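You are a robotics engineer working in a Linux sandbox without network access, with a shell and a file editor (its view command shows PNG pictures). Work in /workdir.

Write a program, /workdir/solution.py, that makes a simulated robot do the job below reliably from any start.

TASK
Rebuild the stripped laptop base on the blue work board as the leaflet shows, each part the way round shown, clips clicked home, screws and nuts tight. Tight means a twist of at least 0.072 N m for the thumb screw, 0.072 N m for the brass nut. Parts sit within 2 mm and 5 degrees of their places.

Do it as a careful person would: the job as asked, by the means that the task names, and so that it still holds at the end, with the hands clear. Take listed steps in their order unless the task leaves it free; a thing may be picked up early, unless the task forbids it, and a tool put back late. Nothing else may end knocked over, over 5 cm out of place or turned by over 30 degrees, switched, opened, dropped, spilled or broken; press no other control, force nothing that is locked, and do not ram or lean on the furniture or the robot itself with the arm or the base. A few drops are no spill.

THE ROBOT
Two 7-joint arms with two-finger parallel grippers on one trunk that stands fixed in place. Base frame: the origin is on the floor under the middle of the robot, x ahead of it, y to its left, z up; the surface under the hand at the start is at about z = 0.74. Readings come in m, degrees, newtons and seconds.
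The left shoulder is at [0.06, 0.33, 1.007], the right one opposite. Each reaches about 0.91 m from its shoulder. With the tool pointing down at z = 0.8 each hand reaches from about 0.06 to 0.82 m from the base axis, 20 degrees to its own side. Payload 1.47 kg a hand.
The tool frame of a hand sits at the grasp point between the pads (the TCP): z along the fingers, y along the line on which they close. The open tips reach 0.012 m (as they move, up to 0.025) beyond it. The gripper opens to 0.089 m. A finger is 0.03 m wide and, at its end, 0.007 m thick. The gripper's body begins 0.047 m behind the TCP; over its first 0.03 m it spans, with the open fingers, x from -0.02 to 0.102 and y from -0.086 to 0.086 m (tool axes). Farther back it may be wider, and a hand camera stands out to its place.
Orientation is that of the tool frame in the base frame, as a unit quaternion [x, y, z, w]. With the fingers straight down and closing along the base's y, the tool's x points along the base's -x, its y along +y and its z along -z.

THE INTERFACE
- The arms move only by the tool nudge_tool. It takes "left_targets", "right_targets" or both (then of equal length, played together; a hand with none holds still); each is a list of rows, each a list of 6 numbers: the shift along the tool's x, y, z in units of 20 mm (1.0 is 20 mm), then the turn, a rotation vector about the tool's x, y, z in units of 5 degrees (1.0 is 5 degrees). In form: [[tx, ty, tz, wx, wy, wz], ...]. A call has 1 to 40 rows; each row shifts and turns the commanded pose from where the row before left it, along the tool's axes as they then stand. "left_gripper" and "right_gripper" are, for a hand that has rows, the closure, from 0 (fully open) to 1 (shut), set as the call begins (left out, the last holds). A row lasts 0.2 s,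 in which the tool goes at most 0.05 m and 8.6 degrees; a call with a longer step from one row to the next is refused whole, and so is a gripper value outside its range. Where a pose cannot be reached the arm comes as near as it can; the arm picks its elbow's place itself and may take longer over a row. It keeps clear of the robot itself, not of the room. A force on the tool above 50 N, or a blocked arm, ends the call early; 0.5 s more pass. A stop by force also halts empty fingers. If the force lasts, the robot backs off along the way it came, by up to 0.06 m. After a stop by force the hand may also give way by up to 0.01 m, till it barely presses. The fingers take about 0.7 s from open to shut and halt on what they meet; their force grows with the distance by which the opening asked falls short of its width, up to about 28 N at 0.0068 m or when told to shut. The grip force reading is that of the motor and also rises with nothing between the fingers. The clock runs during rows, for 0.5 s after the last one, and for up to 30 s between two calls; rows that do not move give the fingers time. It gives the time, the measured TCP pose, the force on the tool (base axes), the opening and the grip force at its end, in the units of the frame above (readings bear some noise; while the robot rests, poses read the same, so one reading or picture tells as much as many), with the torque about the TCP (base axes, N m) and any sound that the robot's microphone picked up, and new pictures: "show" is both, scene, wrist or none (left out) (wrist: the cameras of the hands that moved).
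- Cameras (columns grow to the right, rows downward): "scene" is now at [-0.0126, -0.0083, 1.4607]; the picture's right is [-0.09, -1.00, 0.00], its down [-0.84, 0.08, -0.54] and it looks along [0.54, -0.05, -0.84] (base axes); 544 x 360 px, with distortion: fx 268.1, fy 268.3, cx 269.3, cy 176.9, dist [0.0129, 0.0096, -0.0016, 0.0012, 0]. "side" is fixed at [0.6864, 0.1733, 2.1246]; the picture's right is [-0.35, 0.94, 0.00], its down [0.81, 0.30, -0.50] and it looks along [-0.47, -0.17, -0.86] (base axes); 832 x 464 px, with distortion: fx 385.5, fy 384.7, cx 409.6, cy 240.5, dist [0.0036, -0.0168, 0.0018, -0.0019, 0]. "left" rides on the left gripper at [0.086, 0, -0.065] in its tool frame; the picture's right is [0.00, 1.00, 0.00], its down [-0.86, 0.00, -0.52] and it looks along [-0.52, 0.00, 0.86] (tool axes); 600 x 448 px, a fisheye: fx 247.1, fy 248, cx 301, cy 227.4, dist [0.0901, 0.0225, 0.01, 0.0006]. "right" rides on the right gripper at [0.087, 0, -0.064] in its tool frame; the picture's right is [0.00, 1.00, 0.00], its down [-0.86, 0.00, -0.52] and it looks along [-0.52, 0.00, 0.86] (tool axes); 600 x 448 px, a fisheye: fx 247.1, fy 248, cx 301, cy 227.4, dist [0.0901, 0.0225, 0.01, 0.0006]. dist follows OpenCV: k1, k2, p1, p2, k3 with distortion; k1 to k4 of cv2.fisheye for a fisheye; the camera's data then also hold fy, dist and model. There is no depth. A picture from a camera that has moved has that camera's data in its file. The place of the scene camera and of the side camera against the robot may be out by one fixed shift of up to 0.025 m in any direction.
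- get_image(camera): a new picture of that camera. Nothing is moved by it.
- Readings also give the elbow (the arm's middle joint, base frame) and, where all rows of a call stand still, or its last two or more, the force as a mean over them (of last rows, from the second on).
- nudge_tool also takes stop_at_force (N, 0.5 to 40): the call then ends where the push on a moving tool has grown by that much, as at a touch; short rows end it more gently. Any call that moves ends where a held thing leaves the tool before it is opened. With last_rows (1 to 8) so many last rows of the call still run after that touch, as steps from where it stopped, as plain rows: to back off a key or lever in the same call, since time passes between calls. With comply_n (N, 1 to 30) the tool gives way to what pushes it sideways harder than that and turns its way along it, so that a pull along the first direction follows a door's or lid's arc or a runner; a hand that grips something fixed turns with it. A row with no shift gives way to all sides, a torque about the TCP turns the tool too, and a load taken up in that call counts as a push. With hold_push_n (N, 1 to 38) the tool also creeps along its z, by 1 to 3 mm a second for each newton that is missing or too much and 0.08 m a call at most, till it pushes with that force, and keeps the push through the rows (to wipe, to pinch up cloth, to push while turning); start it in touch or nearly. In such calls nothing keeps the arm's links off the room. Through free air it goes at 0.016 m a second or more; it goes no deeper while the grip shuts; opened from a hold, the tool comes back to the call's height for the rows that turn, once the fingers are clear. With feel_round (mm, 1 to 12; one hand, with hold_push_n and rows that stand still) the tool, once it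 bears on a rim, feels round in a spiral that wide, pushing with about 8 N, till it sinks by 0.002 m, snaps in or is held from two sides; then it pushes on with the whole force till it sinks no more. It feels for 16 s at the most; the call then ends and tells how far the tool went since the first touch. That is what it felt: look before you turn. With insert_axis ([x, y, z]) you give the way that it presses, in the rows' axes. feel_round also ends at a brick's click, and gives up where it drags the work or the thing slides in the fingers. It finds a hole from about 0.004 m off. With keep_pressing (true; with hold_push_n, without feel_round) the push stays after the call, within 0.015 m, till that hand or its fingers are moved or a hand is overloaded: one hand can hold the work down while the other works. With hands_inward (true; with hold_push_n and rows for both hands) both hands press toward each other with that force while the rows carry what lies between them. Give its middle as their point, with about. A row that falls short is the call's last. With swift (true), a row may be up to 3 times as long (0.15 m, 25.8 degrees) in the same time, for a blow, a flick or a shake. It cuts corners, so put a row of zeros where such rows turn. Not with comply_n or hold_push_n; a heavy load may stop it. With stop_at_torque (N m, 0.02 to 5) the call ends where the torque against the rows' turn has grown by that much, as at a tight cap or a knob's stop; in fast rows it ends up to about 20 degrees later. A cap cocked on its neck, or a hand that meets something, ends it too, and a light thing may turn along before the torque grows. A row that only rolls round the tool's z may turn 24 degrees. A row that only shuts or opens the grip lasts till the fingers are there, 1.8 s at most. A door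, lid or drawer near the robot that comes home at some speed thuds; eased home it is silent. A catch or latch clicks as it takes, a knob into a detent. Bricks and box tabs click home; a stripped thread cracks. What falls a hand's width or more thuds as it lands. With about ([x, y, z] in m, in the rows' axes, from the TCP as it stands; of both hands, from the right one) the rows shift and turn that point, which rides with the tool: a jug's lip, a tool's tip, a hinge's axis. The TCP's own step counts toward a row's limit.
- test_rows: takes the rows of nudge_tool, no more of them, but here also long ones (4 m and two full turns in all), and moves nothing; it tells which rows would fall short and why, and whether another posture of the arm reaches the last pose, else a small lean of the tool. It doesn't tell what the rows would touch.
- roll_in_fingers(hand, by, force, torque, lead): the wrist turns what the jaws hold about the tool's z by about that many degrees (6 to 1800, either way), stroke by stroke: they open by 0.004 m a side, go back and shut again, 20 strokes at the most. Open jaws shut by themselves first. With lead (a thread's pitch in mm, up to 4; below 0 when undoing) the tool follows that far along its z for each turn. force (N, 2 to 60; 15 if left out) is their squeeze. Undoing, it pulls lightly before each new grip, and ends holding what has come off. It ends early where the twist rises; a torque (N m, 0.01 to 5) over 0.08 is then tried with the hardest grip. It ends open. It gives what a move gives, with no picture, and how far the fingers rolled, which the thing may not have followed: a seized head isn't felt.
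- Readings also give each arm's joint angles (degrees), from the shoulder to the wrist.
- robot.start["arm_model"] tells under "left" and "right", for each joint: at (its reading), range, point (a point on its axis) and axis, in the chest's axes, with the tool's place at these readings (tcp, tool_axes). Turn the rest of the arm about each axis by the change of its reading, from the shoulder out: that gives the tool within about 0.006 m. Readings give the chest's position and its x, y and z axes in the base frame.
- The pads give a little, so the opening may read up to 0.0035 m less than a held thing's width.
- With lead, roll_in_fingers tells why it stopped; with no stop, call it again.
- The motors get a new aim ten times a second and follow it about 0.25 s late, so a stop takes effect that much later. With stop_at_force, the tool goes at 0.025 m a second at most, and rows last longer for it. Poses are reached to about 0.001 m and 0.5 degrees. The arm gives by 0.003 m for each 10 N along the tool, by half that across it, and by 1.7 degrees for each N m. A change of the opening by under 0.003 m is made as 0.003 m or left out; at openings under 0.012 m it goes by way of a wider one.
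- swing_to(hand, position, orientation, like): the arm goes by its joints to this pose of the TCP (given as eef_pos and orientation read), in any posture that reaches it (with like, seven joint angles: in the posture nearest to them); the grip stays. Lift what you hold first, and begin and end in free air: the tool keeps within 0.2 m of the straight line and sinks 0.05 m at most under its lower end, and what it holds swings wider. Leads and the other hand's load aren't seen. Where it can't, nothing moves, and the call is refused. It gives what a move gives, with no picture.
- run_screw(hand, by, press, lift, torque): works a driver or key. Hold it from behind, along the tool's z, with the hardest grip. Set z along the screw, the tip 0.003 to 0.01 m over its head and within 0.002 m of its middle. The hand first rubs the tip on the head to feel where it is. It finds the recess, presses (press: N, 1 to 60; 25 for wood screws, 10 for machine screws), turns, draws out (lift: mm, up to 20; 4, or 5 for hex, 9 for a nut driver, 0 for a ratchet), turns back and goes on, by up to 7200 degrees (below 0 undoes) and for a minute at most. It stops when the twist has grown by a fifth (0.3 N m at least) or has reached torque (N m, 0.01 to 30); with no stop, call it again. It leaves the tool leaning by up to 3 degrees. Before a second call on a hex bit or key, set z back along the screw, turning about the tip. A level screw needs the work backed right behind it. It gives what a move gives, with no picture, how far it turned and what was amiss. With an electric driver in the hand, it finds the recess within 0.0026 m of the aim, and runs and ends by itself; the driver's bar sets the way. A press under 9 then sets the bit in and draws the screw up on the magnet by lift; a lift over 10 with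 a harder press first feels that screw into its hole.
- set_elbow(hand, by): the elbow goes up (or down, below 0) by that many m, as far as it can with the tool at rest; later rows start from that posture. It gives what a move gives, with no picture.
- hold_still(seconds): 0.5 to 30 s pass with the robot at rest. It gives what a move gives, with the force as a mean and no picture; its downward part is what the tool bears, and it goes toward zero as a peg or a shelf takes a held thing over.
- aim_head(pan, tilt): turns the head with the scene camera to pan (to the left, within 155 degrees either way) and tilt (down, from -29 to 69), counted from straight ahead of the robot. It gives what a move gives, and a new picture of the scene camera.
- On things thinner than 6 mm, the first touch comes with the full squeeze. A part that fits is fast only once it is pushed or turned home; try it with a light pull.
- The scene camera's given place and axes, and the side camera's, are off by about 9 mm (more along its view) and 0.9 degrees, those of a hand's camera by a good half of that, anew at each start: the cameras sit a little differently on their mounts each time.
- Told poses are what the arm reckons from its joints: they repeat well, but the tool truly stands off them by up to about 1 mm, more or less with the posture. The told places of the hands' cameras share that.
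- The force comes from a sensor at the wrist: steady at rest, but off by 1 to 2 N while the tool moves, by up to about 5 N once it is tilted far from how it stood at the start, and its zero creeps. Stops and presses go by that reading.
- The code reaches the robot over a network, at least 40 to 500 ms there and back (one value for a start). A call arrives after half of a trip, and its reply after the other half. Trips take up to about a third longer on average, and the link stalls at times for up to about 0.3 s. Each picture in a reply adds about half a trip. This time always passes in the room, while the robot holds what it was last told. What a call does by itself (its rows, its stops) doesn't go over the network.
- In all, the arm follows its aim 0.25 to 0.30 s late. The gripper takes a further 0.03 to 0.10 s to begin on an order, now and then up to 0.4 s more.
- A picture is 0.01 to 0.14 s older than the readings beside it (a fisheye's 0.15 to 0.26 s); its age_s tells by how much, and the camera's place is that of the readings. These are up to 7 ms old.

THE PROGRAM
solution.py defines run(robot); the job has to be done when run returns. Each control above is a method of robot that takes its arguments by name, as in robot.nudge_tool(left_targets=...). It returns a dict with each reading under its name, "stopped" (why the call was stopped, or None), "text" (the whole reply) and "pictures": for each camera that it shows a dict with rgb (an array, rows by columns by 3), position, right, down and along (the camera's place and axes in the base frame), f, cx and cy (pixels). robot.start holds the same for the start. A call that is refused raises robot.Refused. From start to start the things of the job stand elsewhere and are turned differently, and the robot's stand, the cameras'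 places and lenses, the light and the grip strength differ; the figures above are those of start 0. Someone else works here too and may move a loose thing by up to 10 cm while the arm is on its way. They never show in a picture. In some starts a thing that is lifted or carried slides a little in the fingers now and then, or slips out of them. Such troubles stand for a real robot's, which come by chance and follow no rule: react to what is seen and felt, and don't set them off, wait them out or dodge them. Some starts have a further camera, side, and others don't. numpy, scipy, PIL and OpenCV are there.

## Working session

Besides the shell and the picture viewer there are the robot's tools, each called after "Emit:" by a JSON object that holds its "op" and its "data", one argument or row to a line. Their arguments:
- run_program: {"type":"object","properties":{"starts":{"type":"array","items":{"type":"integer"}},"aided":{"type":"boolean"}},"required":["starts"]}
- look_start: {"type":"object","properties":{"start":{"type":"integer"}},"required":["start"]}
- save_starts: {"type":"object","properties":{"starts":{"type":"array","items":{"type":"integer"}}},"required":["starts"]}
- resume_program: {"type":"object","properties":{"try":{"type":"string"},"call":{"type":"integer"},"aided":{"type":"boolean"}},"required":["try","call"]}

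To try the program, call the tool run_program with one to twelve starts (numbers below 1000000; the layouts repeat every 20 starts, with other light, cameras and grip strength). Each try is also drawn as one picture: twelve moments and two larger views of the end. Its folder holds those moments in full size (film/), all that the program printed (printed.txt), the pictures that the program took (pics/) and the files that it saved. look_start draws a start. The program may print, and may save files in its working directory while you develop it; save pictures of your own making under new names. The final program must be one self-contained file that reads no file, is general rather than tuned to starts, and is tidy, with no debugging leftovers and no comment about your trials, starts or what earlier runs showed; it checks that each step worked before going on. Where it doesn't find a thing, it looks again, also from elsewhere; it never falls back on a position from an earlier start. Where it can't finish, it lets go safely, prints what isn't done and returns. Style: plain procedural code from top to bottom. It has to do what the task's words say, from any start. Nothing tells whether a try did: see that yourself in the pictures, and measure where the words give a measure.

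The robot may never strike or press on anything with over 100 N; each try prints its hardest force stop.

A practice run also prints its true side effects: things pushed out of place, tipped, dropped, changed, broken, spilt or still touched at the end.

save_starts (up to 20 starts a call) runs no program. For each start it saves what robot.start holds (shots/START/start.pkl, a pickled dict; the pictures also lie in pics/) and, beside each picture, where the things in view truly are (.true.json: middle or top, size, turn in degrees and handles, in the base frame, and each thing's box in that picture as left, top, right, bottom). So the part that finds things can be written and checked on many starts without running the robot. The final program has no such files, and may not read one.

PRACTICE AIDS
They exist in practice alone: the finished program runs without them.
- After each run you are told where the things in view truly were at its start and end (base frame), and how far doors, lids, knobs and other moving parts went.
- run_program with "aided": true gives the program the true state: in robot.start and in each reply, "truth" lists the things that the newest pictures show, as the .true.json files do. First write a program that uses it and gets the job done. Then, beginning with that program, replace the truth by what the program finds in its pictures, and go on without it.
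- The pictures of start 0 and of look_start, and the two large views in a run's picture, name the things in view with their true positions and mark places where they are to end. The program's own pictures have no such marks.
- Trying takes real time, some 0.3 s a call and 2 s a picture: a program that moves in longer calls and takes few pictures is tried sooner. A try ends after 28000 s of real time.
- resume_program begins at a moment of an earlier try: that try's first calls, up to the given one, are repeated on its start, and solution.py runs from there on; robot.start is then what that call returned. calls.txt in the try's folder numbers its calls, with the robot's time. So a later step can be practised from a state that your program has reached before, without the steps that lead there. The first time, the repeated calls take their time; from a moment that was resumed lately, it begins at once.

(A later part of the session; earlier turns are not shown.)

```bash
cd /workdir/dev; cat p5_look.py
```

```text
# ---------------------------------------------------------------- looking for things

def lines_of_sight(view):
    """The direction in which each pixel looks, in the camera's axes."""
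    angles = np.radians(np.arange(0, 88 if view["model"] == "fisheye" else 60, 0.25))
    ahead = np.c_[np.sin(angles), 0 * angles, np.cos(angles)]
    radii = (project({**view, "pose": np.eye(4)}, ahead)[:, 0] - view["cx"]) / view["f"]
    rows, columns = np.indices(view["picture"].shape[:2])
    x, y = (columns - view["cx"]) / view["f"], (rows - view["cy"]) / view["fy"]
    radius = np.hypot(x, y) + 1e-9
    angle = np.interp(radius, radii, angles)
    return np.dstack([x / radius * np.sin(angle), y / radius * np.sin(angle), np.cos(angle)]).astype(np.float32)


def colour_density(tones, colours):
    table = COLOUR_TABLE[colours]
    return density(tones, table[..., :3], table[..., 3:])


def ground_density(tones):
    """How usual each pixel's tones are for bare board or table, going by the pixels round it."""
    coarse = cv2.medianBlur(np.clip(tones[::4, ::4] * 64 + 128.5, 0, 255).astype(np.uint8), 13)
    coarse = (coarse.astype(np.float32) - 128) / 64
    grounds = [COLOUR_NAMES.index(c) for c in ("board", "table")]
    likes = [np.clip(2.5 * likeness(coarse, c) - 0.5, 0, 1).astype(np.float32) for c in grounds]
    total = np.ones(tones.shape[:2], np.float32)
    for ground, like in zip(grounds, likes):
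        weight = cv2.GaussianBlur(like, (0, 0), 1.5)
        local = cv2.GaussianBlur(coarse * like[..., None], (0, 0), 1.5) / (weight[..., None] + 1e-6)
        local, weight, other = (cv2.resize(image, tones.shape[1::-1]) for image in (local, weight, 1 - np.maximum(*likes)))
        lit = density(tones, local, np.float32([0.08, 0.05, 0.03]))
        shaded = density(tones, local - np.float32([0.2, 0, 0]), np.float32([0.16, 0.06, 0.03]))
        total += np.minimum(4 * weight, 1) * (0.7 * lit + 0.2 * shaded) + 0.4 * other * colour_density(tones, ground)
    return total


def make_view(camera, picture):
    view = {key: picture[key] for key in ("f", "fy", "cx", "cy", "dist", "model")}
    view.update(camera=camera, pose=shift(*1000 * np.array(picture["position"])), blockers=[], picture=picture["rgb"].astype(np.float32))
    view["pose"][:3, :3] = np.array([picture["right"], picture["down"], picture["along"]]).T
    view["tones"] = tones_of(view["picture"])
    if camera in HANDS:
        view["tool"] = tool_pose(camera)
        view["pose"] = view["tool"] @ world["mounts"].setdefault(camera, inverse(view["tool"]) @ view["pose"])
        view["blockers"] = [(fingers(gap_of(camera), 0.6), view["tool"])]
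    if camera not in world["rays"]:
        world["rays"][camera] = lines_of_sight(view)
    return view


def look(camera):
    return make_view(camera, ask("get_image", camera=camera)["pictures"][camera])


def level_of_board():
    return world["board"]["pose"][2, 3] - 3


def heights_under(points, things):
    """The top of the table, the board or whichever of these things stands under each point."""
    tops = np.full(len(points), level_of_board() - 8)
    eye = points.mean(0) + [0, 0, 1e5]
    for thing in [world["board"], *things]:
        back = inverse(thing["pose"])
        shares = cast(solids_of(thing), carry(back, eye), carry(back, points))[1]
        hit = np.isfinite(shares)
        tops[hit] = np.maximum(tops[hit], eye[2] + shares[hit] * (points[hit, 2] - eye[2]))
    return tops


def built():
    return [thing for thing in world["things"] if thing.get("fitted")]


def unrest(name, pose):
    """How far a thing at this pose would float over the ground, or be sunk into it."""
    corners = corners_of(SHAPES[name], pose)
    outward = unit((corners - middle_of(name, pose)) * [1, 1, 0])
    inner, outer = ((corners[:, 2] - heights_under(corners + margin * outward, built())).min() for margin in (-2, 2))
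    return max(-inner, outer, 0)


def board_before(name, pose):
    """The board as a blocker, if a thing reaches down behind its edge."""
    low = name in SMALL and corners_of(SHAPES[name], pose)[:, 2].min() < level_of_board() - 4
    return [(SHAPES["board"], shift(0, 0, -0.5) @ world["board"]["pose"])] if low else []


def covered(solids, pose, view, step=1, blockers=()):
    """The rows and columns of the pixels that a shape covers, and its colours there."""
    height, width = view["tones"].shape[:2]
    pixels = project(view, corners_of(solids, pose))
    margin = 2 + 0.1 * np.ptp(pixels, axis=0).max()
    low, high = np.maximum(pixels.min(0) - margin, 0).astype(int), np.minimum(pixels.max(0) + margin, [width, height]).astype(int)
    rows, columns = (grid.ravel() for grid in np.mgrid[low[1]:max(high[1], low[1]):step, low[0]:max(high[0], low[0]):step])
    camera = inverse(pose) @ view["pose"]
    colours, shares = cast(solids, camera[:3, 3], carry(camera, world["rays"][view["camera"]][rows, columns]))
    hit = np.isfinite(shares)
    for others, place in blockers:
        camera = inverse(place) @ view["pose"]
        hit &= shares < cast(others, camera[:3, 3], carry(camera, world["rays"][view["camera"]][rows, columns]))[1]
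    return rows[hit], columns[hit], colours[hit]


def usual_of(view):
    """For each pixel, how well it is explained without a further thing; 0 where the view shows nothing of use."""
    if "usual" not in view:
        view["usual"] = ground_density(view["tones"])
        rays = world["rays"][view["camera"]][::4, ::4]
        seen = in_sight(view, carry(view["pose"], 400 * rays.reshape(-1, 3))).reshape(rays.shape[:2])
        view["usual"] *= cv2.resize(seen.astype(np.uint8), view["usual"].shape[::-1], interpolation=cv2.INTER_NEAREST)
    return view["usual"]


def explain(name, pose, views, sure=30.0):
    """Marks a known thing in the views, so that it is not taken for another."""
    for view in views:
        usual = usual_of(view)
        rows, columns, colours = covered(SHAPES[name], pose, view, 2 if name in ("base", "mainboard") else 1)
        for colour in np.unique(colours):
            mask = np.zeros(usual.shape, np.uint8)
            mask[rows[colours == colour], columns[colours == colour]] = 1
            mask = (cv2.dilate(mask, np.ones((5, 5))) > 0) & (usual > 0)
            usual[mask] = np.maximum(usual[mask], 2 * colour_density(view["tones"][mask], colour) + sure)


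def evidence(view, rows, columns, colours):
    """How much better these pixels suit the given colours than what is expected there anyway."""
    usual = usual_of(view)[rows, columns]
    return np.clip(np.log((colour_density(view["tones"][rows, columns], colours) + 0.3) / (usual + 1e-3)), -3, 3) * (usual > 0)


def pixels_at(view, points):
    height, width = view["tones"].shape[:2]
    pixels = np.rint(project(view, points)).astype(int)
    return np.clip(pixels[..., 1], 0, height - 1), np.clip(pixels[..., 0], 0, width - 1)


def stencil(name, lie):
    """A lying thing seen from above: points with their colours and weights. Those round its rim weigh against it."""
    solids = SHAPES[name]
    corners = corners_of(solids, lie)
    lie = shift(*-middle_of(name, lie)[:2], -corners[:, 2].min()) @ lie
    low, high = corners_of(solids, lie).min(0), corners_of(solids, lie).max(0)
    step = math.sqrt(np.prod(high[:2] - low[:2]) / {"heat sink": 500, "base": 400}.get(name, 40 + 1.2 * max(high - low)))
    x, y = np.meshgrid(*[np.arange(-2.5 * step, h - l + 3 * step, step) + l for l, h in zip(low[:2], high[:2])])
    floor, eye = np.c_[x.ravel(), y.ravel(), 0 * x.ravel()], np.array([0, 0, 5000.0])
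    colours, shares = cast(solids, carry(inverse(lie), eye), carry(inverse(lie), floor))
    inside = np.isfinite(shares)
    away = cv2.distanceTransform((~inside).reshape(x.shape).astype(np.uint8), cv2.DIST_L2, 3).ravel()
    rim = (away > 1.5) & (away < 2.5) if step < 3 else (away > 0) & (away < 1.5)
    floor[:, 2] = np.where(inside, 5000 * (1 - shares), high[2] / 2)
    counts = np.bincount(colours[inside])
    weights = counts[colours[inside]] ** -0.4
    return {"lie": lie, "points": np.r_[floor[inside], floor[rim]], "size": np.sort(high[:2] - low[:2]),
            "colours": np.r_[colours[inside], np.full(rim.sum(), counts.argmax())],
            "weights": np.r_[weights / weights.sum(), np.full(rim.sum(), -1.4 / rim.sum())]}


def rate_places(pattern, places, view, level):
    """How well a stencil suits a view at each place, given as x, y and yaw."""
    cos, sin = np.cos(np.radians(places[:, 2:])), np.sin(np.radians(places[:, 2:]))
    x, y, z = pattern["points"].T
    points = np.stack([places[:, :1] + cos * x - sin * y, places[:, 1:2] + sin * x + cos * y, level + z + 0 * cos], -1)
    marks = evidence(view, *pixels_at(view, points), pattern["colours"])
    return np.where(pattern["weights"] < 0, np.maximum(marks, 0), marks) @ pattern["weights"]


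def view_costs(views, points):
    """For each view and point, a figure that is low where the point is seen from near and from above."""
    costs = []
    for view in views:
        lines = view["pose"][:3, 3] - points
        seen = usual_of(view)[pixels_at(view, points)] > 0
        for dx, dy in ((15, 15), (15, -15), (-15, 15), (-15, -15)):
            seen = seen * (1 - 0.2 * (usual_of(view)[pixels_at(view, points + [dx, dy, 0])] == 0))
        costs.append(np.sum(lines ** 2, 1) / np.maximum(lines[:, 2], 1) / (seen + 1e-6))
    return np.array(costs)


def candidates(name, views, centre, extent, level, count, variety=2):
    """The likeliest rough poses of a thing that lies at about this level, within an extent of the centre.

    For each way of lying it gives up to count poses, and up to variety of them at any one spot."""
    poses = []
    for lie in LIES.get(name, [np.eye(4)]):
        pattern = stencil(name, lie)
        step = min(max(2.5, pattern["size"][0] / 5), 6 if name == "heat sink" else 30)
        steps = np.array([step, step, min(30, math.degrees(2.2 * step / pattern["size"][1]))])
        x, y = np.meshgrid(*[np.arange(-e, e + step / 2, step) + c for c, e in zip(centre, extent)])
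        points = np.c_[x.ravel(), y.ravel(), np.full(x.size, level + 5)]
        costs = view_costs(views, points)
        found, chosen = [], []
        for number, view in enumerate(views):
            mine = points[(costs.argmin(0) == number) & (costs.min(0) < 1e4)]
            spots = mine[:, None] + np.array([(u, v, 0) for u in (-1, 0, 1) for v in (-1, 0, 1)]) * step * 1.2
            marks = np.max([evidence(view, *pixels_at(view, spots), c) for c in set(pattern["colours"])], 0)
            mine = mine[np.mean(marks > 0.4, 1) > 0.4]
            places = np.array([(*point[:2], yaw) for point in mine for yaw in np.arange(0, 360, steps[2])]).reshape(-1, 3)
            if len(places):
                ratings = np.concatenate([rate_places(pattern, places[i:i + 2000], view, level) for i in range(0, len(places), 2000)])
                found += [(ratings[i], places[i], view) for i in np.argsort(-ratings)[:1000] if ratings[i] > -0.3]
        for _, place, view in sorted(found, key=lambda item: -item[0]):
            near = [other for other in chosen if math.dist(other[:2], place[:2]) < 5 + 0.55 * pattern["size"][1]]
            if len(chosen) < count and len(near) < variety and all(abs(wrap(other[2] - place[2], PERIODS.get(name, 360))) > 55 for other in near):
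                chosen.append(place)
                for share in 0.5 ** np.arange(1, math.log2(step) + 1):
                    trials = place + share * steps * (np.indices((5, 5, 3)).reshape(3, -1).T - [2, 2, 1])
                    place = trials[rate_places(pattern, trials, view, level).argmax()]
                poses.append(shift(*place[:2], level) @ turn("z", place[2]) @ pattern["lie"])
    return poses


def best_views(name, pose, views, count):
    costs = view_costs(views, middle_of(name, pose)[None])[:, 0]
    return [views[i] for i in np.argsort(costs)[:count] if costs[i] < 2.2 * costs.min()]


def suitability(name, pose, views):
    """How well the colours of the views suit a thing at this pose, less how far its main colour spills over its rim."""
    step = 3 if name in ("base", "mainboard", "battery") else 1
    marks, spills = [], []
    for view in views:
        rows, columns, colours = covered(SHAPES[name], pose, view, step, board_before(name, pose))
        seen = usual_of(view)[rows, columns] > 0
        if seen.sum() > 15:
            mask = np.ones(view["usual"].shape, np.uint8)
            mask[rows, columns] = 0
            away = cv2.distanceTransform(mask, cv2.DIST_L2, 3)
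            marks.append(evidence(view, rows[seen], columns[seen], colours[seen]))
            spills.append(evidence(view, *np.nonzero((away > 1.5 + step) & (away < 4 + step)), np.bincount(colours).argmax()))
    return float(np.concatenate(marks).mean() - np.maximum(np.concatenate(spills), 0).mean()) if marks else -3.0


def rated(name, pose, views, spreads, reaches):
    """Fits a thing to the views and rates the result."""
    pose, agreement = fit(SHAPES[name], pose, views, spreads, reaches, blockers=board_before(name, pose))
    penalty = 0.2 * np.clip(unrest(name, pose) - 1, 0, 6) if name in SMALL else 0
    return {"name": name, "pose": pose, "rating": suitability(name, pose, views) + 4 * agreement - penalty}


def sighting_of(name, pose, views):
    """Finds how high a thing lies on the first view's line of sight, and fits it from there."""
    eye = views[0]["pose"][:3, 3] - middle_of(name, pose)
    reach = max(3.5, 2.5 * views[0]["f"] / np.linalg.norm(eye))
    spreads = [3, 3, 3, 6, 6, 6] if len(views) > 1 else [3, 3, 1, 3, 3, 6]
    if name in SMALL:
        drop = level_of_board() - corners_of(SHAPES[name], pose)[:, 2].min()
        lifts = [shift(*eye * rise / eye[2]) @ pose for rise in (drop, drop - 8, 0)]
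        pose = max(lifts, key=lambda lifted: suitability(name, lifted, views) - 0.2 * min(unrest(name, lifted), 7))
        spreads[2] /= 3
    elif len(views) > 1:
        lifts = [shift(*eye * rise / eye[2]) @ pose for rise in (0, -8, -4, 4, 8, 14)]
        pose = max(lifts, key=lambda lifted: suitability(name, lifted, views[1:]))
    return rated(name, pose, views, spreads, (reach, reach, 2.5, 1.5))


def find(name, views, centre, extent, level, count=4, variety=2):
    """Sightings of a thing, the best first."""
    poses = candidates(name, views, centre, extent, level, count, variety)
    return sorted((sighting_of(name, pose, best_views(name, pose, views, 3)) for pose in poses), key=rating_of, reverse=True)


def rating_of(sighting):
    return sighting["rating"]


def agreement_with(name, pose, view):
    return fit(SHAPES[name], pose, [view], [0.3] * 6, (1.5,), blockers=board_before(name, pose))[1]


def laid_flat(name, pose):
    """The pose, turned about the thing's middle till the thing lies level."""
    up = pose[2, :3] * ([1, 1, 0] if name in ROUND and abs(pose[2, 2]) < 0.7 else np.abs(pose[2, :3]) == np.abs(pose[2, :3]).max())
    axis, middle = np.cross(pose[:3, :3] @ unit(up), [0, 0, 1]), middle_of(name, pose)
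    return shift(*middle) @ spin(unit(axis) * math.degrees(math.asin(np.linalg.norm(axis)))) @ shift(*-middle) @ pose


def examine(thing, views):
    """The best sighting of a thing at about its last known place, with all the poses that look alike tried out."""
    name, known = thing["name"], thing["pose"]
    poses = [known] + candidates(name, views[:1], middle_of(name, known)[:2], (14, 14), corners_of(SHAPES[name], known)[:, 2].min(), 2)
    best = max((sighting_of(name, pose, views) for pose in poses), key=rating_of)
    centre = shift(*SHAPES[name][0]["middle"])
    start = shift(*middle_of(name, best["pose"])) if name in ROUND else best["pose"] @ centre
    others = [sighting_of(name, start @ change @ inverse(centre), views) for change in LOOKALIKES.get(name, [turn("z", 180)])]
    best = max([best] + others, key=rating_of)
    level = rated(name, laid_flat(name, best["pose"]), views, [2, 2, 2 if len(views) > 1 else 0.5, 0.1, 0.1, 4], (3, 2, 1.5))
    note("examined", name, len(views), best["rating"], best["pose"], "level", level["rating"], level["pose"], sorted([round(o["rating"], 1) for o in others])[-3:])
    if level["rating"] > best["rating"] - 0.3:
        best = level
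    if name in ROUND:
        best["pose"] = frame(best["pose"][:3, 3], best["pose"][:3, 2], known[:3, 0] + 0.01 * known[:3, 1])
    return best
```

```bash
cd /workdir/dev; cat p7_plan.py p8_about.py
```

```text
# ---------------------------------------------------------------- what goes where, and how it is held

# Each part, what it is fitted to, its place there, and how high the guides or pegs stand above its seat.
STEPS = [
    ("fan", "base", (68, -104, 1.5), 10),
    ("speaker", "base", (-90, 100, 0), 9),
    ("speaker", "base", (-90, -100, 0), 9),
    ("drive", "base", (-22, 80, 0.8), 5),
    ("switch card", "base", (35, 85, 4.7), 6),
    ("port card", "base", (-25, 134, 4.7), 6),
    ("jack", "base", (36.3, 138.5, 0), 4.5),
    ("mainboard", "base", (-18, -58, 7), 8),
    ("screw", "mainboard", (-46, 80, 1.6), 5),
    ("screw", "mainboard", (46, -8, 1.6), 5),
    ("processor", "mainboard", (10, -34, 4.6), 3),
    ("heat sink", "mainboard", (10, -34, 7), 15),
    ("nut", "mainboard", (10, -6, 9), 9),
    ("nut", "mainboard", (10, -62, 9), 9),
    ("memory", "mainboard", (24, 38, 4.6), 3),
    ("memory", "mainboard", (-28, 38, 4.6), 3),
    ("cell", "mainboard", (-32, -59, 3.6), 3),
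    ("radio card", "mainboard", (-34, -26, 4.6), 3),
    ("battery", "base", (76, 34, 0), 7),
]

# Grips in the part's frame, the best first: x, y and height of the fingertips, bearing of the closing line, width.
GRIPS = {
    "fan": [(0, 0, 5, 90, 56), (0, 0, 7, 90, 56)],
    "speaker": [(0, y, z, 0, 16) for z in (5.5, 8.5) for y in (0, 7, -7)] + [(0, 0, 9.7, 90, 48)],
    "drive": [(0, 0, 2.5, 90, 54), (0, 0, 4.5, 90, 54)],
    "switch card": [(0, 0, 3.2, 0, 14)],
    "port card": [(0, 4, 2.8, 90, 14)],
    "jack": [(-6, 0, 6, 90, 16), (0, -9, 7.8, 0, 14), (-10, 0, 6, 90, 16)],
    "mainboard": [(10, -34, 9.2, 90, 59)],
    "screw": [(0, 0, 5, angle, 11.6) for angle in range(0, 180, 30)],
    "processor": [(0, 0, 0.2, 0, 35)],
    "heat sink": [(66, -47, -3.5, 90, 10.3)],
    "nut": [(0, 0, 4, angle, 12.4) for angle in range(0, 180, 30)],
    "memory": [(0, 0, 0.8, 0, 30)],
    "cell": [(0, 0, 1, angle, 20) for angle in range(0, 180, 30)],
    "radio card": [(0, 0, 0, 90, 30)],
    "battery": [(0, 0, 9, 0, 48), (0, 30, 9, 0, 48)],
}

# The turns about its upright axis with which a part fits equally well.
TURNS = {"speaker": (0, 180), **dict.fromkeys(ROUND, range(0, 360, 30))}

# Where the fingertips press a clip-in part home: bearing of the closing line, gap, and height of the part's top.
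PRESSES = {
    "fan": (90, 38, 10), "drive": (90, 46, 8), "jack": (0, 0, 13), "processor": (0, 0, 2.7), "memory": (90, 20, 4.2),
    "cell": (0, 0, 3.2), "radio card": (0, 0, 2.9), "battery": (90, 60, 18), "speaker": (90, 30, 13),
}

# How far above the board each part is likely to lie.
RESTS = {"mainboard": 14, "memory": 8, "port card": 8, "switch card": 8, "processor": 8, "radio card": 8, "cell": 8}


def on_board(x, y, z):
    return carry(world["board"]["pose"], [x, y, z])


def host_of(step):
    return next(thing for thing in world["things"] if thing["name"] == step[1])


def seat_of(step):
    return host_of(step)["pose"] @ shift(*step[2])


def finger_points(width, gap, margin):
    """Points on the space that the fingertips sweep as they close from a gap to a width, in the tool's frame."""
    xs = np.linspace(-15 - margin, 15 + margin, 13)
    ys = np.linspace(width / 2 + 1, gap / 2 + 7 + margin, 6)
    tip = tip_length(width)
    points = [(x, y, tip) for x in xs for y in ys] + [(x, y, tip - back) for x in xs[[0, -1]] for y in ys for back in (5, 10, 20, 30)]
    return np.array([(x, side * y, z) for x, y, z in points for side in (1, -1)])


def crowding(tool, width, gap, without):
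    """A cost for fingers that would come down on or close to something."""
    cost = 0.0
    for margin, weight in ((0.5, 30), (2.5, 2)):
        points = carry(tool, finger_points(width, gap, margin))
        depths = heights_under(points, without) + 0.2 - points[:, 2]
        cost += weight * (np.clip(depths.max(), 0, 1) + np.mean(np.clip(depths, 0, 4)))
    return cost


def strain(hand, tool):
    """A cost for a pose at or beyond the limits of an arm, or with the camera near the leaflet."""
    distance = from_shoulder(hand, tool[:3, 3] - 150 * tool[:3, 2] * [1, 1, 0])[0]
    beyond = carry(inverse(world["base"]["pose"]) @ tool, [110, 0, -65])[0] - 200
    return 2 * max(distance - REACH, 0) + 0.02 * max(distance - 600, 0) + 5 * max(abs(wrist_angle(hand, tool) - 180) - 168, 0) + max(beyond, 0)


def effort(hand, tool):
    return strain(hand, tool) + abs(wrist_angle(hand, tool) - present_wrist_angle(hand)) / 90


def grip_pose(grip, flip):
    """The tool's pose in the frame of the part that it holds."""
    x, y, tip, bearing, width = grip
    return shift(x, y, tip + tip_length(width - 1)) @ turn("z", bearing + 90 + flip) @ DOWN


def best_turn(name, hand, seat, held, wrist):
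    """The cost and the turn of the best way for a hand to bring a part on to its seat."""
    ends = {angle: seat @ turn("z", angle) @ held for angle in TURNS.get(name, (0,))}
    return min((strain(hand, end) + abs(wrist_angle(hand, end) - wrist) / 90, angle) for angle, end in ends.items())


def upright_plans(thing, seat, hands):
    """Ways to take a thing from above: to put it on its seat, or else to pass it on to the other hand's side."""
    name = thing["name"]
    for hand, (rank, grip), flip in itertools.product(hands, enumerate(GRIPS[name]), (0, 180)):
        held = grip_pose(grip, flip)
        tool = thing["pose"] @ held
        cost = best_turn(name, hand, seat, held, wrist_angle(hand, tool))[0]
        yield {"hand": hand, "held": held, "width": grip[4], "purpose": "put" if cost < 25 else "pass on",
               "cost": min(cost, 25) + effort(hand, tool) + 0.6 * rank * (name not in ROUND)}


def sideways_plans(thing, seat, hands):
    """Ways to take a fallen thing at the edge of the pads: to tip it upright, or to offer a screw's head to the other hand."""
    name, down = thing["name"], -laid_flat(thing["name"], thing["pose"])[2, :3]
    offered = name == "screw" and down[2] < 0.5
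    tops = [[1, 0, 0], [-1, 0, 0], [0, 1, 0], [0, -1, 0]] if down[2] > 0.5 else [[0, 0, -1 if offered else 1]]
    for hand, top in itertools.product(hands, tops):
        axes = frame([0, 0, 0], down, top)
        corners = corners_of(SHAPES[name][:1], inverse(axes))
        low, high = corners.min(0), corners.max(0)
        width = high[1] - low[1]
        held = axes @ shift(low[0] + 20.2, (low[1] + high[1]) / 2, high[2] - 2.2 - tip_length(width - 1))
        if offered and world.get("shank"):
            width = 2.9
            held = axes @ shift(16.2, 0, high[2] - 2.2 - tip_length(width - 1))
        reaches = strain(other_hand(hand), upright(other_hand(hand), seat[:3, 3], 180)) < 10
        yield {"hand": hand, "held": held, "width": width, "purpose": "tip" if not offered else "offer" if reaches else "pass on",
               "cost": effort(hand, thing["pose"] @ held) + 25 * (offered and not reaches)}
        for along in (-10, 0, 10):
            held = axes @ shift((low[0] + high[0]) / 2 + along, (low[1] + high[1]) / 2, high[2] - 2.2 - tip_length(high[1] - low[1] - 1))
            yield {"hand": hand, "held": held, "width": high[1] - low[1], "purpose": "pass on", "cost": effort(hand, thing["pose"] @ held) + 25}


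def plan_grasp(thing, seat, hands):
    """The best way to take a thing, with room for the fingers, and not one that has just failed."""
    best = {"cost": np.inf}
    plans = (upright_plans if tilt_of(thing["pose"]) < 45 else sideways_plans)(thing, seat, hands)
    for plan in sorted(plans, key=lambda plan: plan["cost"]):
        tool = thing["pose"] @ plan["held"]
        for play, extra in ((9, 0), (6, 0.7), (3.5, 2.5)):
            gap = min(plan["width"] + play, FULL_GAP)
            cost = plan["cost"] + extra + sum(3 + 3 * (gap >= failed_gap - 0.5) for failed, failed_gap in thing.get("failed", ()) if close(tool, failed, 2, 15))
            if cost < best["cost"]:
                cost += crowding(tool, plan["width"], gap, thing)
                if cost < best["cost"]:
                    best = {**plan, "tool": tool, "cost": cost, "gap": gap}
    return best


def free_place(thing, hand, seat):
    """A point on the board with room round it for a thing and the hand, within reach of both hands and near a seat."""
    hulls = [cv2.convexHull(corners_of(solids_of(other), other["pose"])[:, :2].astype(np.float32)) for other in world["things"] if other is not thing]

    def cost(point):
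        behind = point[:2] - 40 * turn("z", from_shoulder(hand, point)[1])[:2, 0]
        room = min(-cv2.pointPolygonTest(hull, tuple(spot), True) for hull in hulls for spot in (point[:2], behind))
        strains = [strain(h, upright(h, point, 180)) for h in HANDS]
        return (max(40 + SHAPES[thing["name"]][0]["radius"] - room, 0) + strains[HANDS.index(hand)]
                + min(sum(strains), 15) + 0.03 * math.dist(point, seat[:3, 3]))

    return min((on_board(x, y, -3) for x in range(-165, 101, 15) for y in range(-390, 400, 15)), key=cost)


# ---------------------------------------------------------------- getting about

def within_reach(hand, pose):
    """The pose, drawn back to where the arm reaches with ease and keeps off the leaflet."""
    pose = pose.copy()
    pose[0, 3] = min(pose[0, 3], on_board(110, 0, 0)[0])
    distance, bearing = from_shoulder(hand, pose[:3, 3])
    pose[:2, 3] -= max(distance - 690, 0) * turn("z", bearing)[:2, 0]
    return pose


def overlooking(hand, point, height, wrist=None):
    """A pose from which the hand's camera sees the surroundings of a point."""
    wrist = 180 - 140 * side_of(hand) if wrist is None else wrist
    return within_reach(hand, upright(hand, [*point[:2], level_of_board() + height], wrist) @ shift(-40, 0, 0))


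def raised(pose, height=95):
    return shift(0, 0, max(level_of_board() + height - pose[2, 3], 0)) @ pose


def clear_of_things(pose, gap, room, without=None):
    """The pose, raised till the fingertips have some room under them."""
    points = carry(pose, finger_points(0, gap, 5))
    return shift(0, 0, max((heights_under(points, without) + room - points[:, 2]).max(), 0)) @ pose


def travel(hand, pose, gap=None, rest=2, height=95, stride=45):
    """Goes up, across and down to a pose."""
    now = aim_of(hand)
    stops = [] if close(shift(0, 0, pose[2, 3] - now[2, 3]) @ now, pose, 15, 15) else [raised(now, height), raised(pose, height)]
    stops = [stop for stop, end in zip(stops, (now, pose)) if stop[2, 3] > end[2, 3] + 1]
    return move({hand: stops + [pose]}, None if gap is None else {hand: gap}, stride, rest)


def park(hand):
    pose = overlooking(hand, on_board(-150, 400 * side_of(hand), 0), 170, float(np.clip(present_wrist_angle(hand), 40, 320)))
    if math.dist(tool_pose(hand)[:3, 3], pose[:3, 3]) > 60:
        travel(hand, pose, rest=0)


def take_turn(hand):
    """Clears the way for a hand, and brings its elbow back if that has swung out."""
    park(other_hand(hand))
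    if abs(reading(hand, "joint angles")[2]) > 55:
        move({hand: [raised(tool_pose(hand), 155)]})
        ease_posture(hand, upright(hand, tool_pose(hand)[:3, 3], float(np.clip(present_wrist_angle(hand), 20, 340))))


def advance(hand, pose, force, stride=2.0):
    """Goes toward a pose till it meets a force. Returns how far short of the pose it ended."""
    move({hand: [pose]}, stride=stride, stop_at_force=force)
    return float((pose[:3, 3] - tool_pose(hand)[:3, 3]) @ pose[:3, 2])


def withdraw(hand, distance, rest=1):
    move({hand: [aim_of(hand) @ shift(0, 0, -distance)]}, stride=8, rest=rest)


# ---------------------------------------------------------------- learning where everything is

def find_base(views):
    return max((s for view in views for s in find("base", [view], (500, 0), (250, 400), 745, 3)), key=rating_of, default=None)


def survey_middle(hand):
    views = []
    for x, y in ((-150, 70 * side_of(hand)), (-20, 0)):
        travel(hand, overlooking(hand, on_board(x, y, 0), 145), FULL_GAP)
        views.append(look(hand))
    return views


def survey_ends():
    """Pictures of both ends of the board, taken with both hands at once."""
    views = []
    for x, y in ((-160, 240), (-50, 240), (50, 240), (50, 400), (-50, 400), (-160, 400)):
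        move({hand: [overlooking(hand, on_board(x, y * side_of(hand), 0), 145)] for hand in HANDS}, dict.fromkeys(HANDS, FULL_GAP), rest=1)
        views += [look(hand) for hand in HANDS]
    return views


def calibrate(hand):
    """Looks at the bare base from many sides and touches its floor, to learn how the hand's camera sits."""
    views = survey_middle(hand)
    base = fit(SHAPES["base"], find("base", views[-1:], on_board(0, 0, 0)[:2], (30, 30), level_of_board(), 1)[0]["pose"], views, [9, 9, 9, 0.1, 0.1, 2], (12, 6, 3, 2))[0]
    for wrist in (140, 55, -30):
        move({hand: [upright(hand, carry(base, [-20, -55, 60]), 180 - side_of(hand) * wrist)]}, {hand: 0}, rest=2)
        views.append(look(hand))
    mount, base, agreement = solve_mount(views, base)
    pose = tool_pose(hand)
    pose[:2, 3] = carry(base, [-20, -55, 0])[:2]
    advance(hand, pose @ shift(0, 0, 60), 4)
    rise = tool_pose(hand)[2, 3] - tip_length(0) + 0.3 - carry(base, [-20, -55, 0])[2]
    world["mounts"][hand] = shift(0, 0, -rise) @ mount
    world["base"]["pose"] = shift(0, 0, rise) @ base
    note("calibrated", hand, world["mounts"][hand][:3, 3], world["base"]["pose"][:3, 3], agreement)
    withdraw(hand, 30)
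    park(hand)
    set_gap(hand, FULL_GAP)
    return views


def search(name, views, count, centre=None):
    """Adds the likeliest things of a kind to what is known: from near a point, or from all over the board."""
    centre, extent = (on_board(-45, 0, 0), (185, 470)) if centre is None else (centre, (125, 125))
    sightings, found = find(name, views, centre[:2], extent, level_of_board() + RESTS.get(name, 0), 2 + 3 * count), []
    for _ in range(count):
        best = max(sightings, key=rating_of, default=None)
        if best and best["rating"] > 1.5:
            found.append(best)
            note("found", name, best["pose"], best["rating"])
            explain(name, best["pose"], views, 300)
            sightings = [s for s in sightings if s is not best and (
                math.dist(middle_of(name, s["pose"]), middle_of(name, best["pose"])) > 3 * SHAPES[name][0]["radius"]
                or suitability(name, s["pose"], best_views(name, s["pose"], views, 3)) > 0.3)]
    world["things"] += found
    return found


def pad_under(thing):
    """The pad that a part lies on at first, and that stays behind as an obstacle."""
    corners = 0.7 * SHAPES[thing["name"]][0]["corners"]
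    low, high = corners.min(0), corners.max(0)
    return {"name": "support", "pose": thing["pose"].copy(), "solids": [box(low[0], high[0], low[1], high[1], -20, -0.5, "pink")]}


def take_stock():
    start = world["robot"].start["pictures"]
    world["base"] = find_base([make_view(camera, start[camera]) for camera in HANDS])
    world["things"] = [world["base"]]
    world["base"]["pose"] = shift(*world["base"]["pose"][:3, 3]) @ turn("z", yaw_of(world["base"]["pose"]))
    note("base", world["base"]["pose"][:3, 3], world["base"]["rating"])
    for hand in HANDS:
        ease_posture(hand, overlooking(hand, on_board(-160, 400 * side_of(hand), 0), 200))
    views = [view for hand in HANDS for view in calibrate(hand)[:2]]
    views = [remounted(view, world["mounts"][view["camera"]]) for view in views] + survey_ends()
    for view in views:
        view.pop("usual", None)
    explain("base", world["base"]["pose"], views, 3000)
    for name in ("mainboard", "battery", "drive", "fan", "heat sink", "foam", "memory", "port card", "switch card",
                 "processor", "radio card", "cell", "speaker", "sticker", "nut", "jack", "screw", "pad"):
        for thing in search(name, views, max(1, sum(step[0] == name for step in STEPS))):
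            if name in RESTS:
                world["things"].append(pad_under(thing))


def account_for(views, without=None):
    """Marks the known things that lie near enough to matter in the views."""
    for other, view in itertools.product(world["things"], views):
        if other is not without and other["name"] in SHAPES:
            if without is None or math.dist(other["pose"][:2, 3], without["pose"][:2, 3]) < 60 + SHAPES[other["name"]][0]["radius"]:
                explain(other["name"], other["pose"], [view], 30 if without else 100)
    return views


def look_for(name, point=None):
    """Looks for a missing part round the point where it was last, then everywhere. Returns it, or None."""
    if point is not None:
        hand = min(HANDS, key=lambda hand: from_shoulder(hand, point)[0])
        take_turn(hand)
        views = []
        for offset in ((-50, -60, 0), (-50, 60, 0), (50, 60, 0), (50, -60, 0)):
            travel(hand, overlooking(hand, point + offset, 125, float(np.clip(present_wrist_angle(hand), 40, 320))), FULL_GAP)
            views.append(look(hand))
        found = search(name, account_for(views), 1, point)
        if found:
            return found[0]
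    views = []
    for hand in HANDS:
        take_turn(hand)
        views += survey_middle(hand)
    park(hand)
    return next(iter(search(name, account_for(views + survey_ends()), 1)), None)
```

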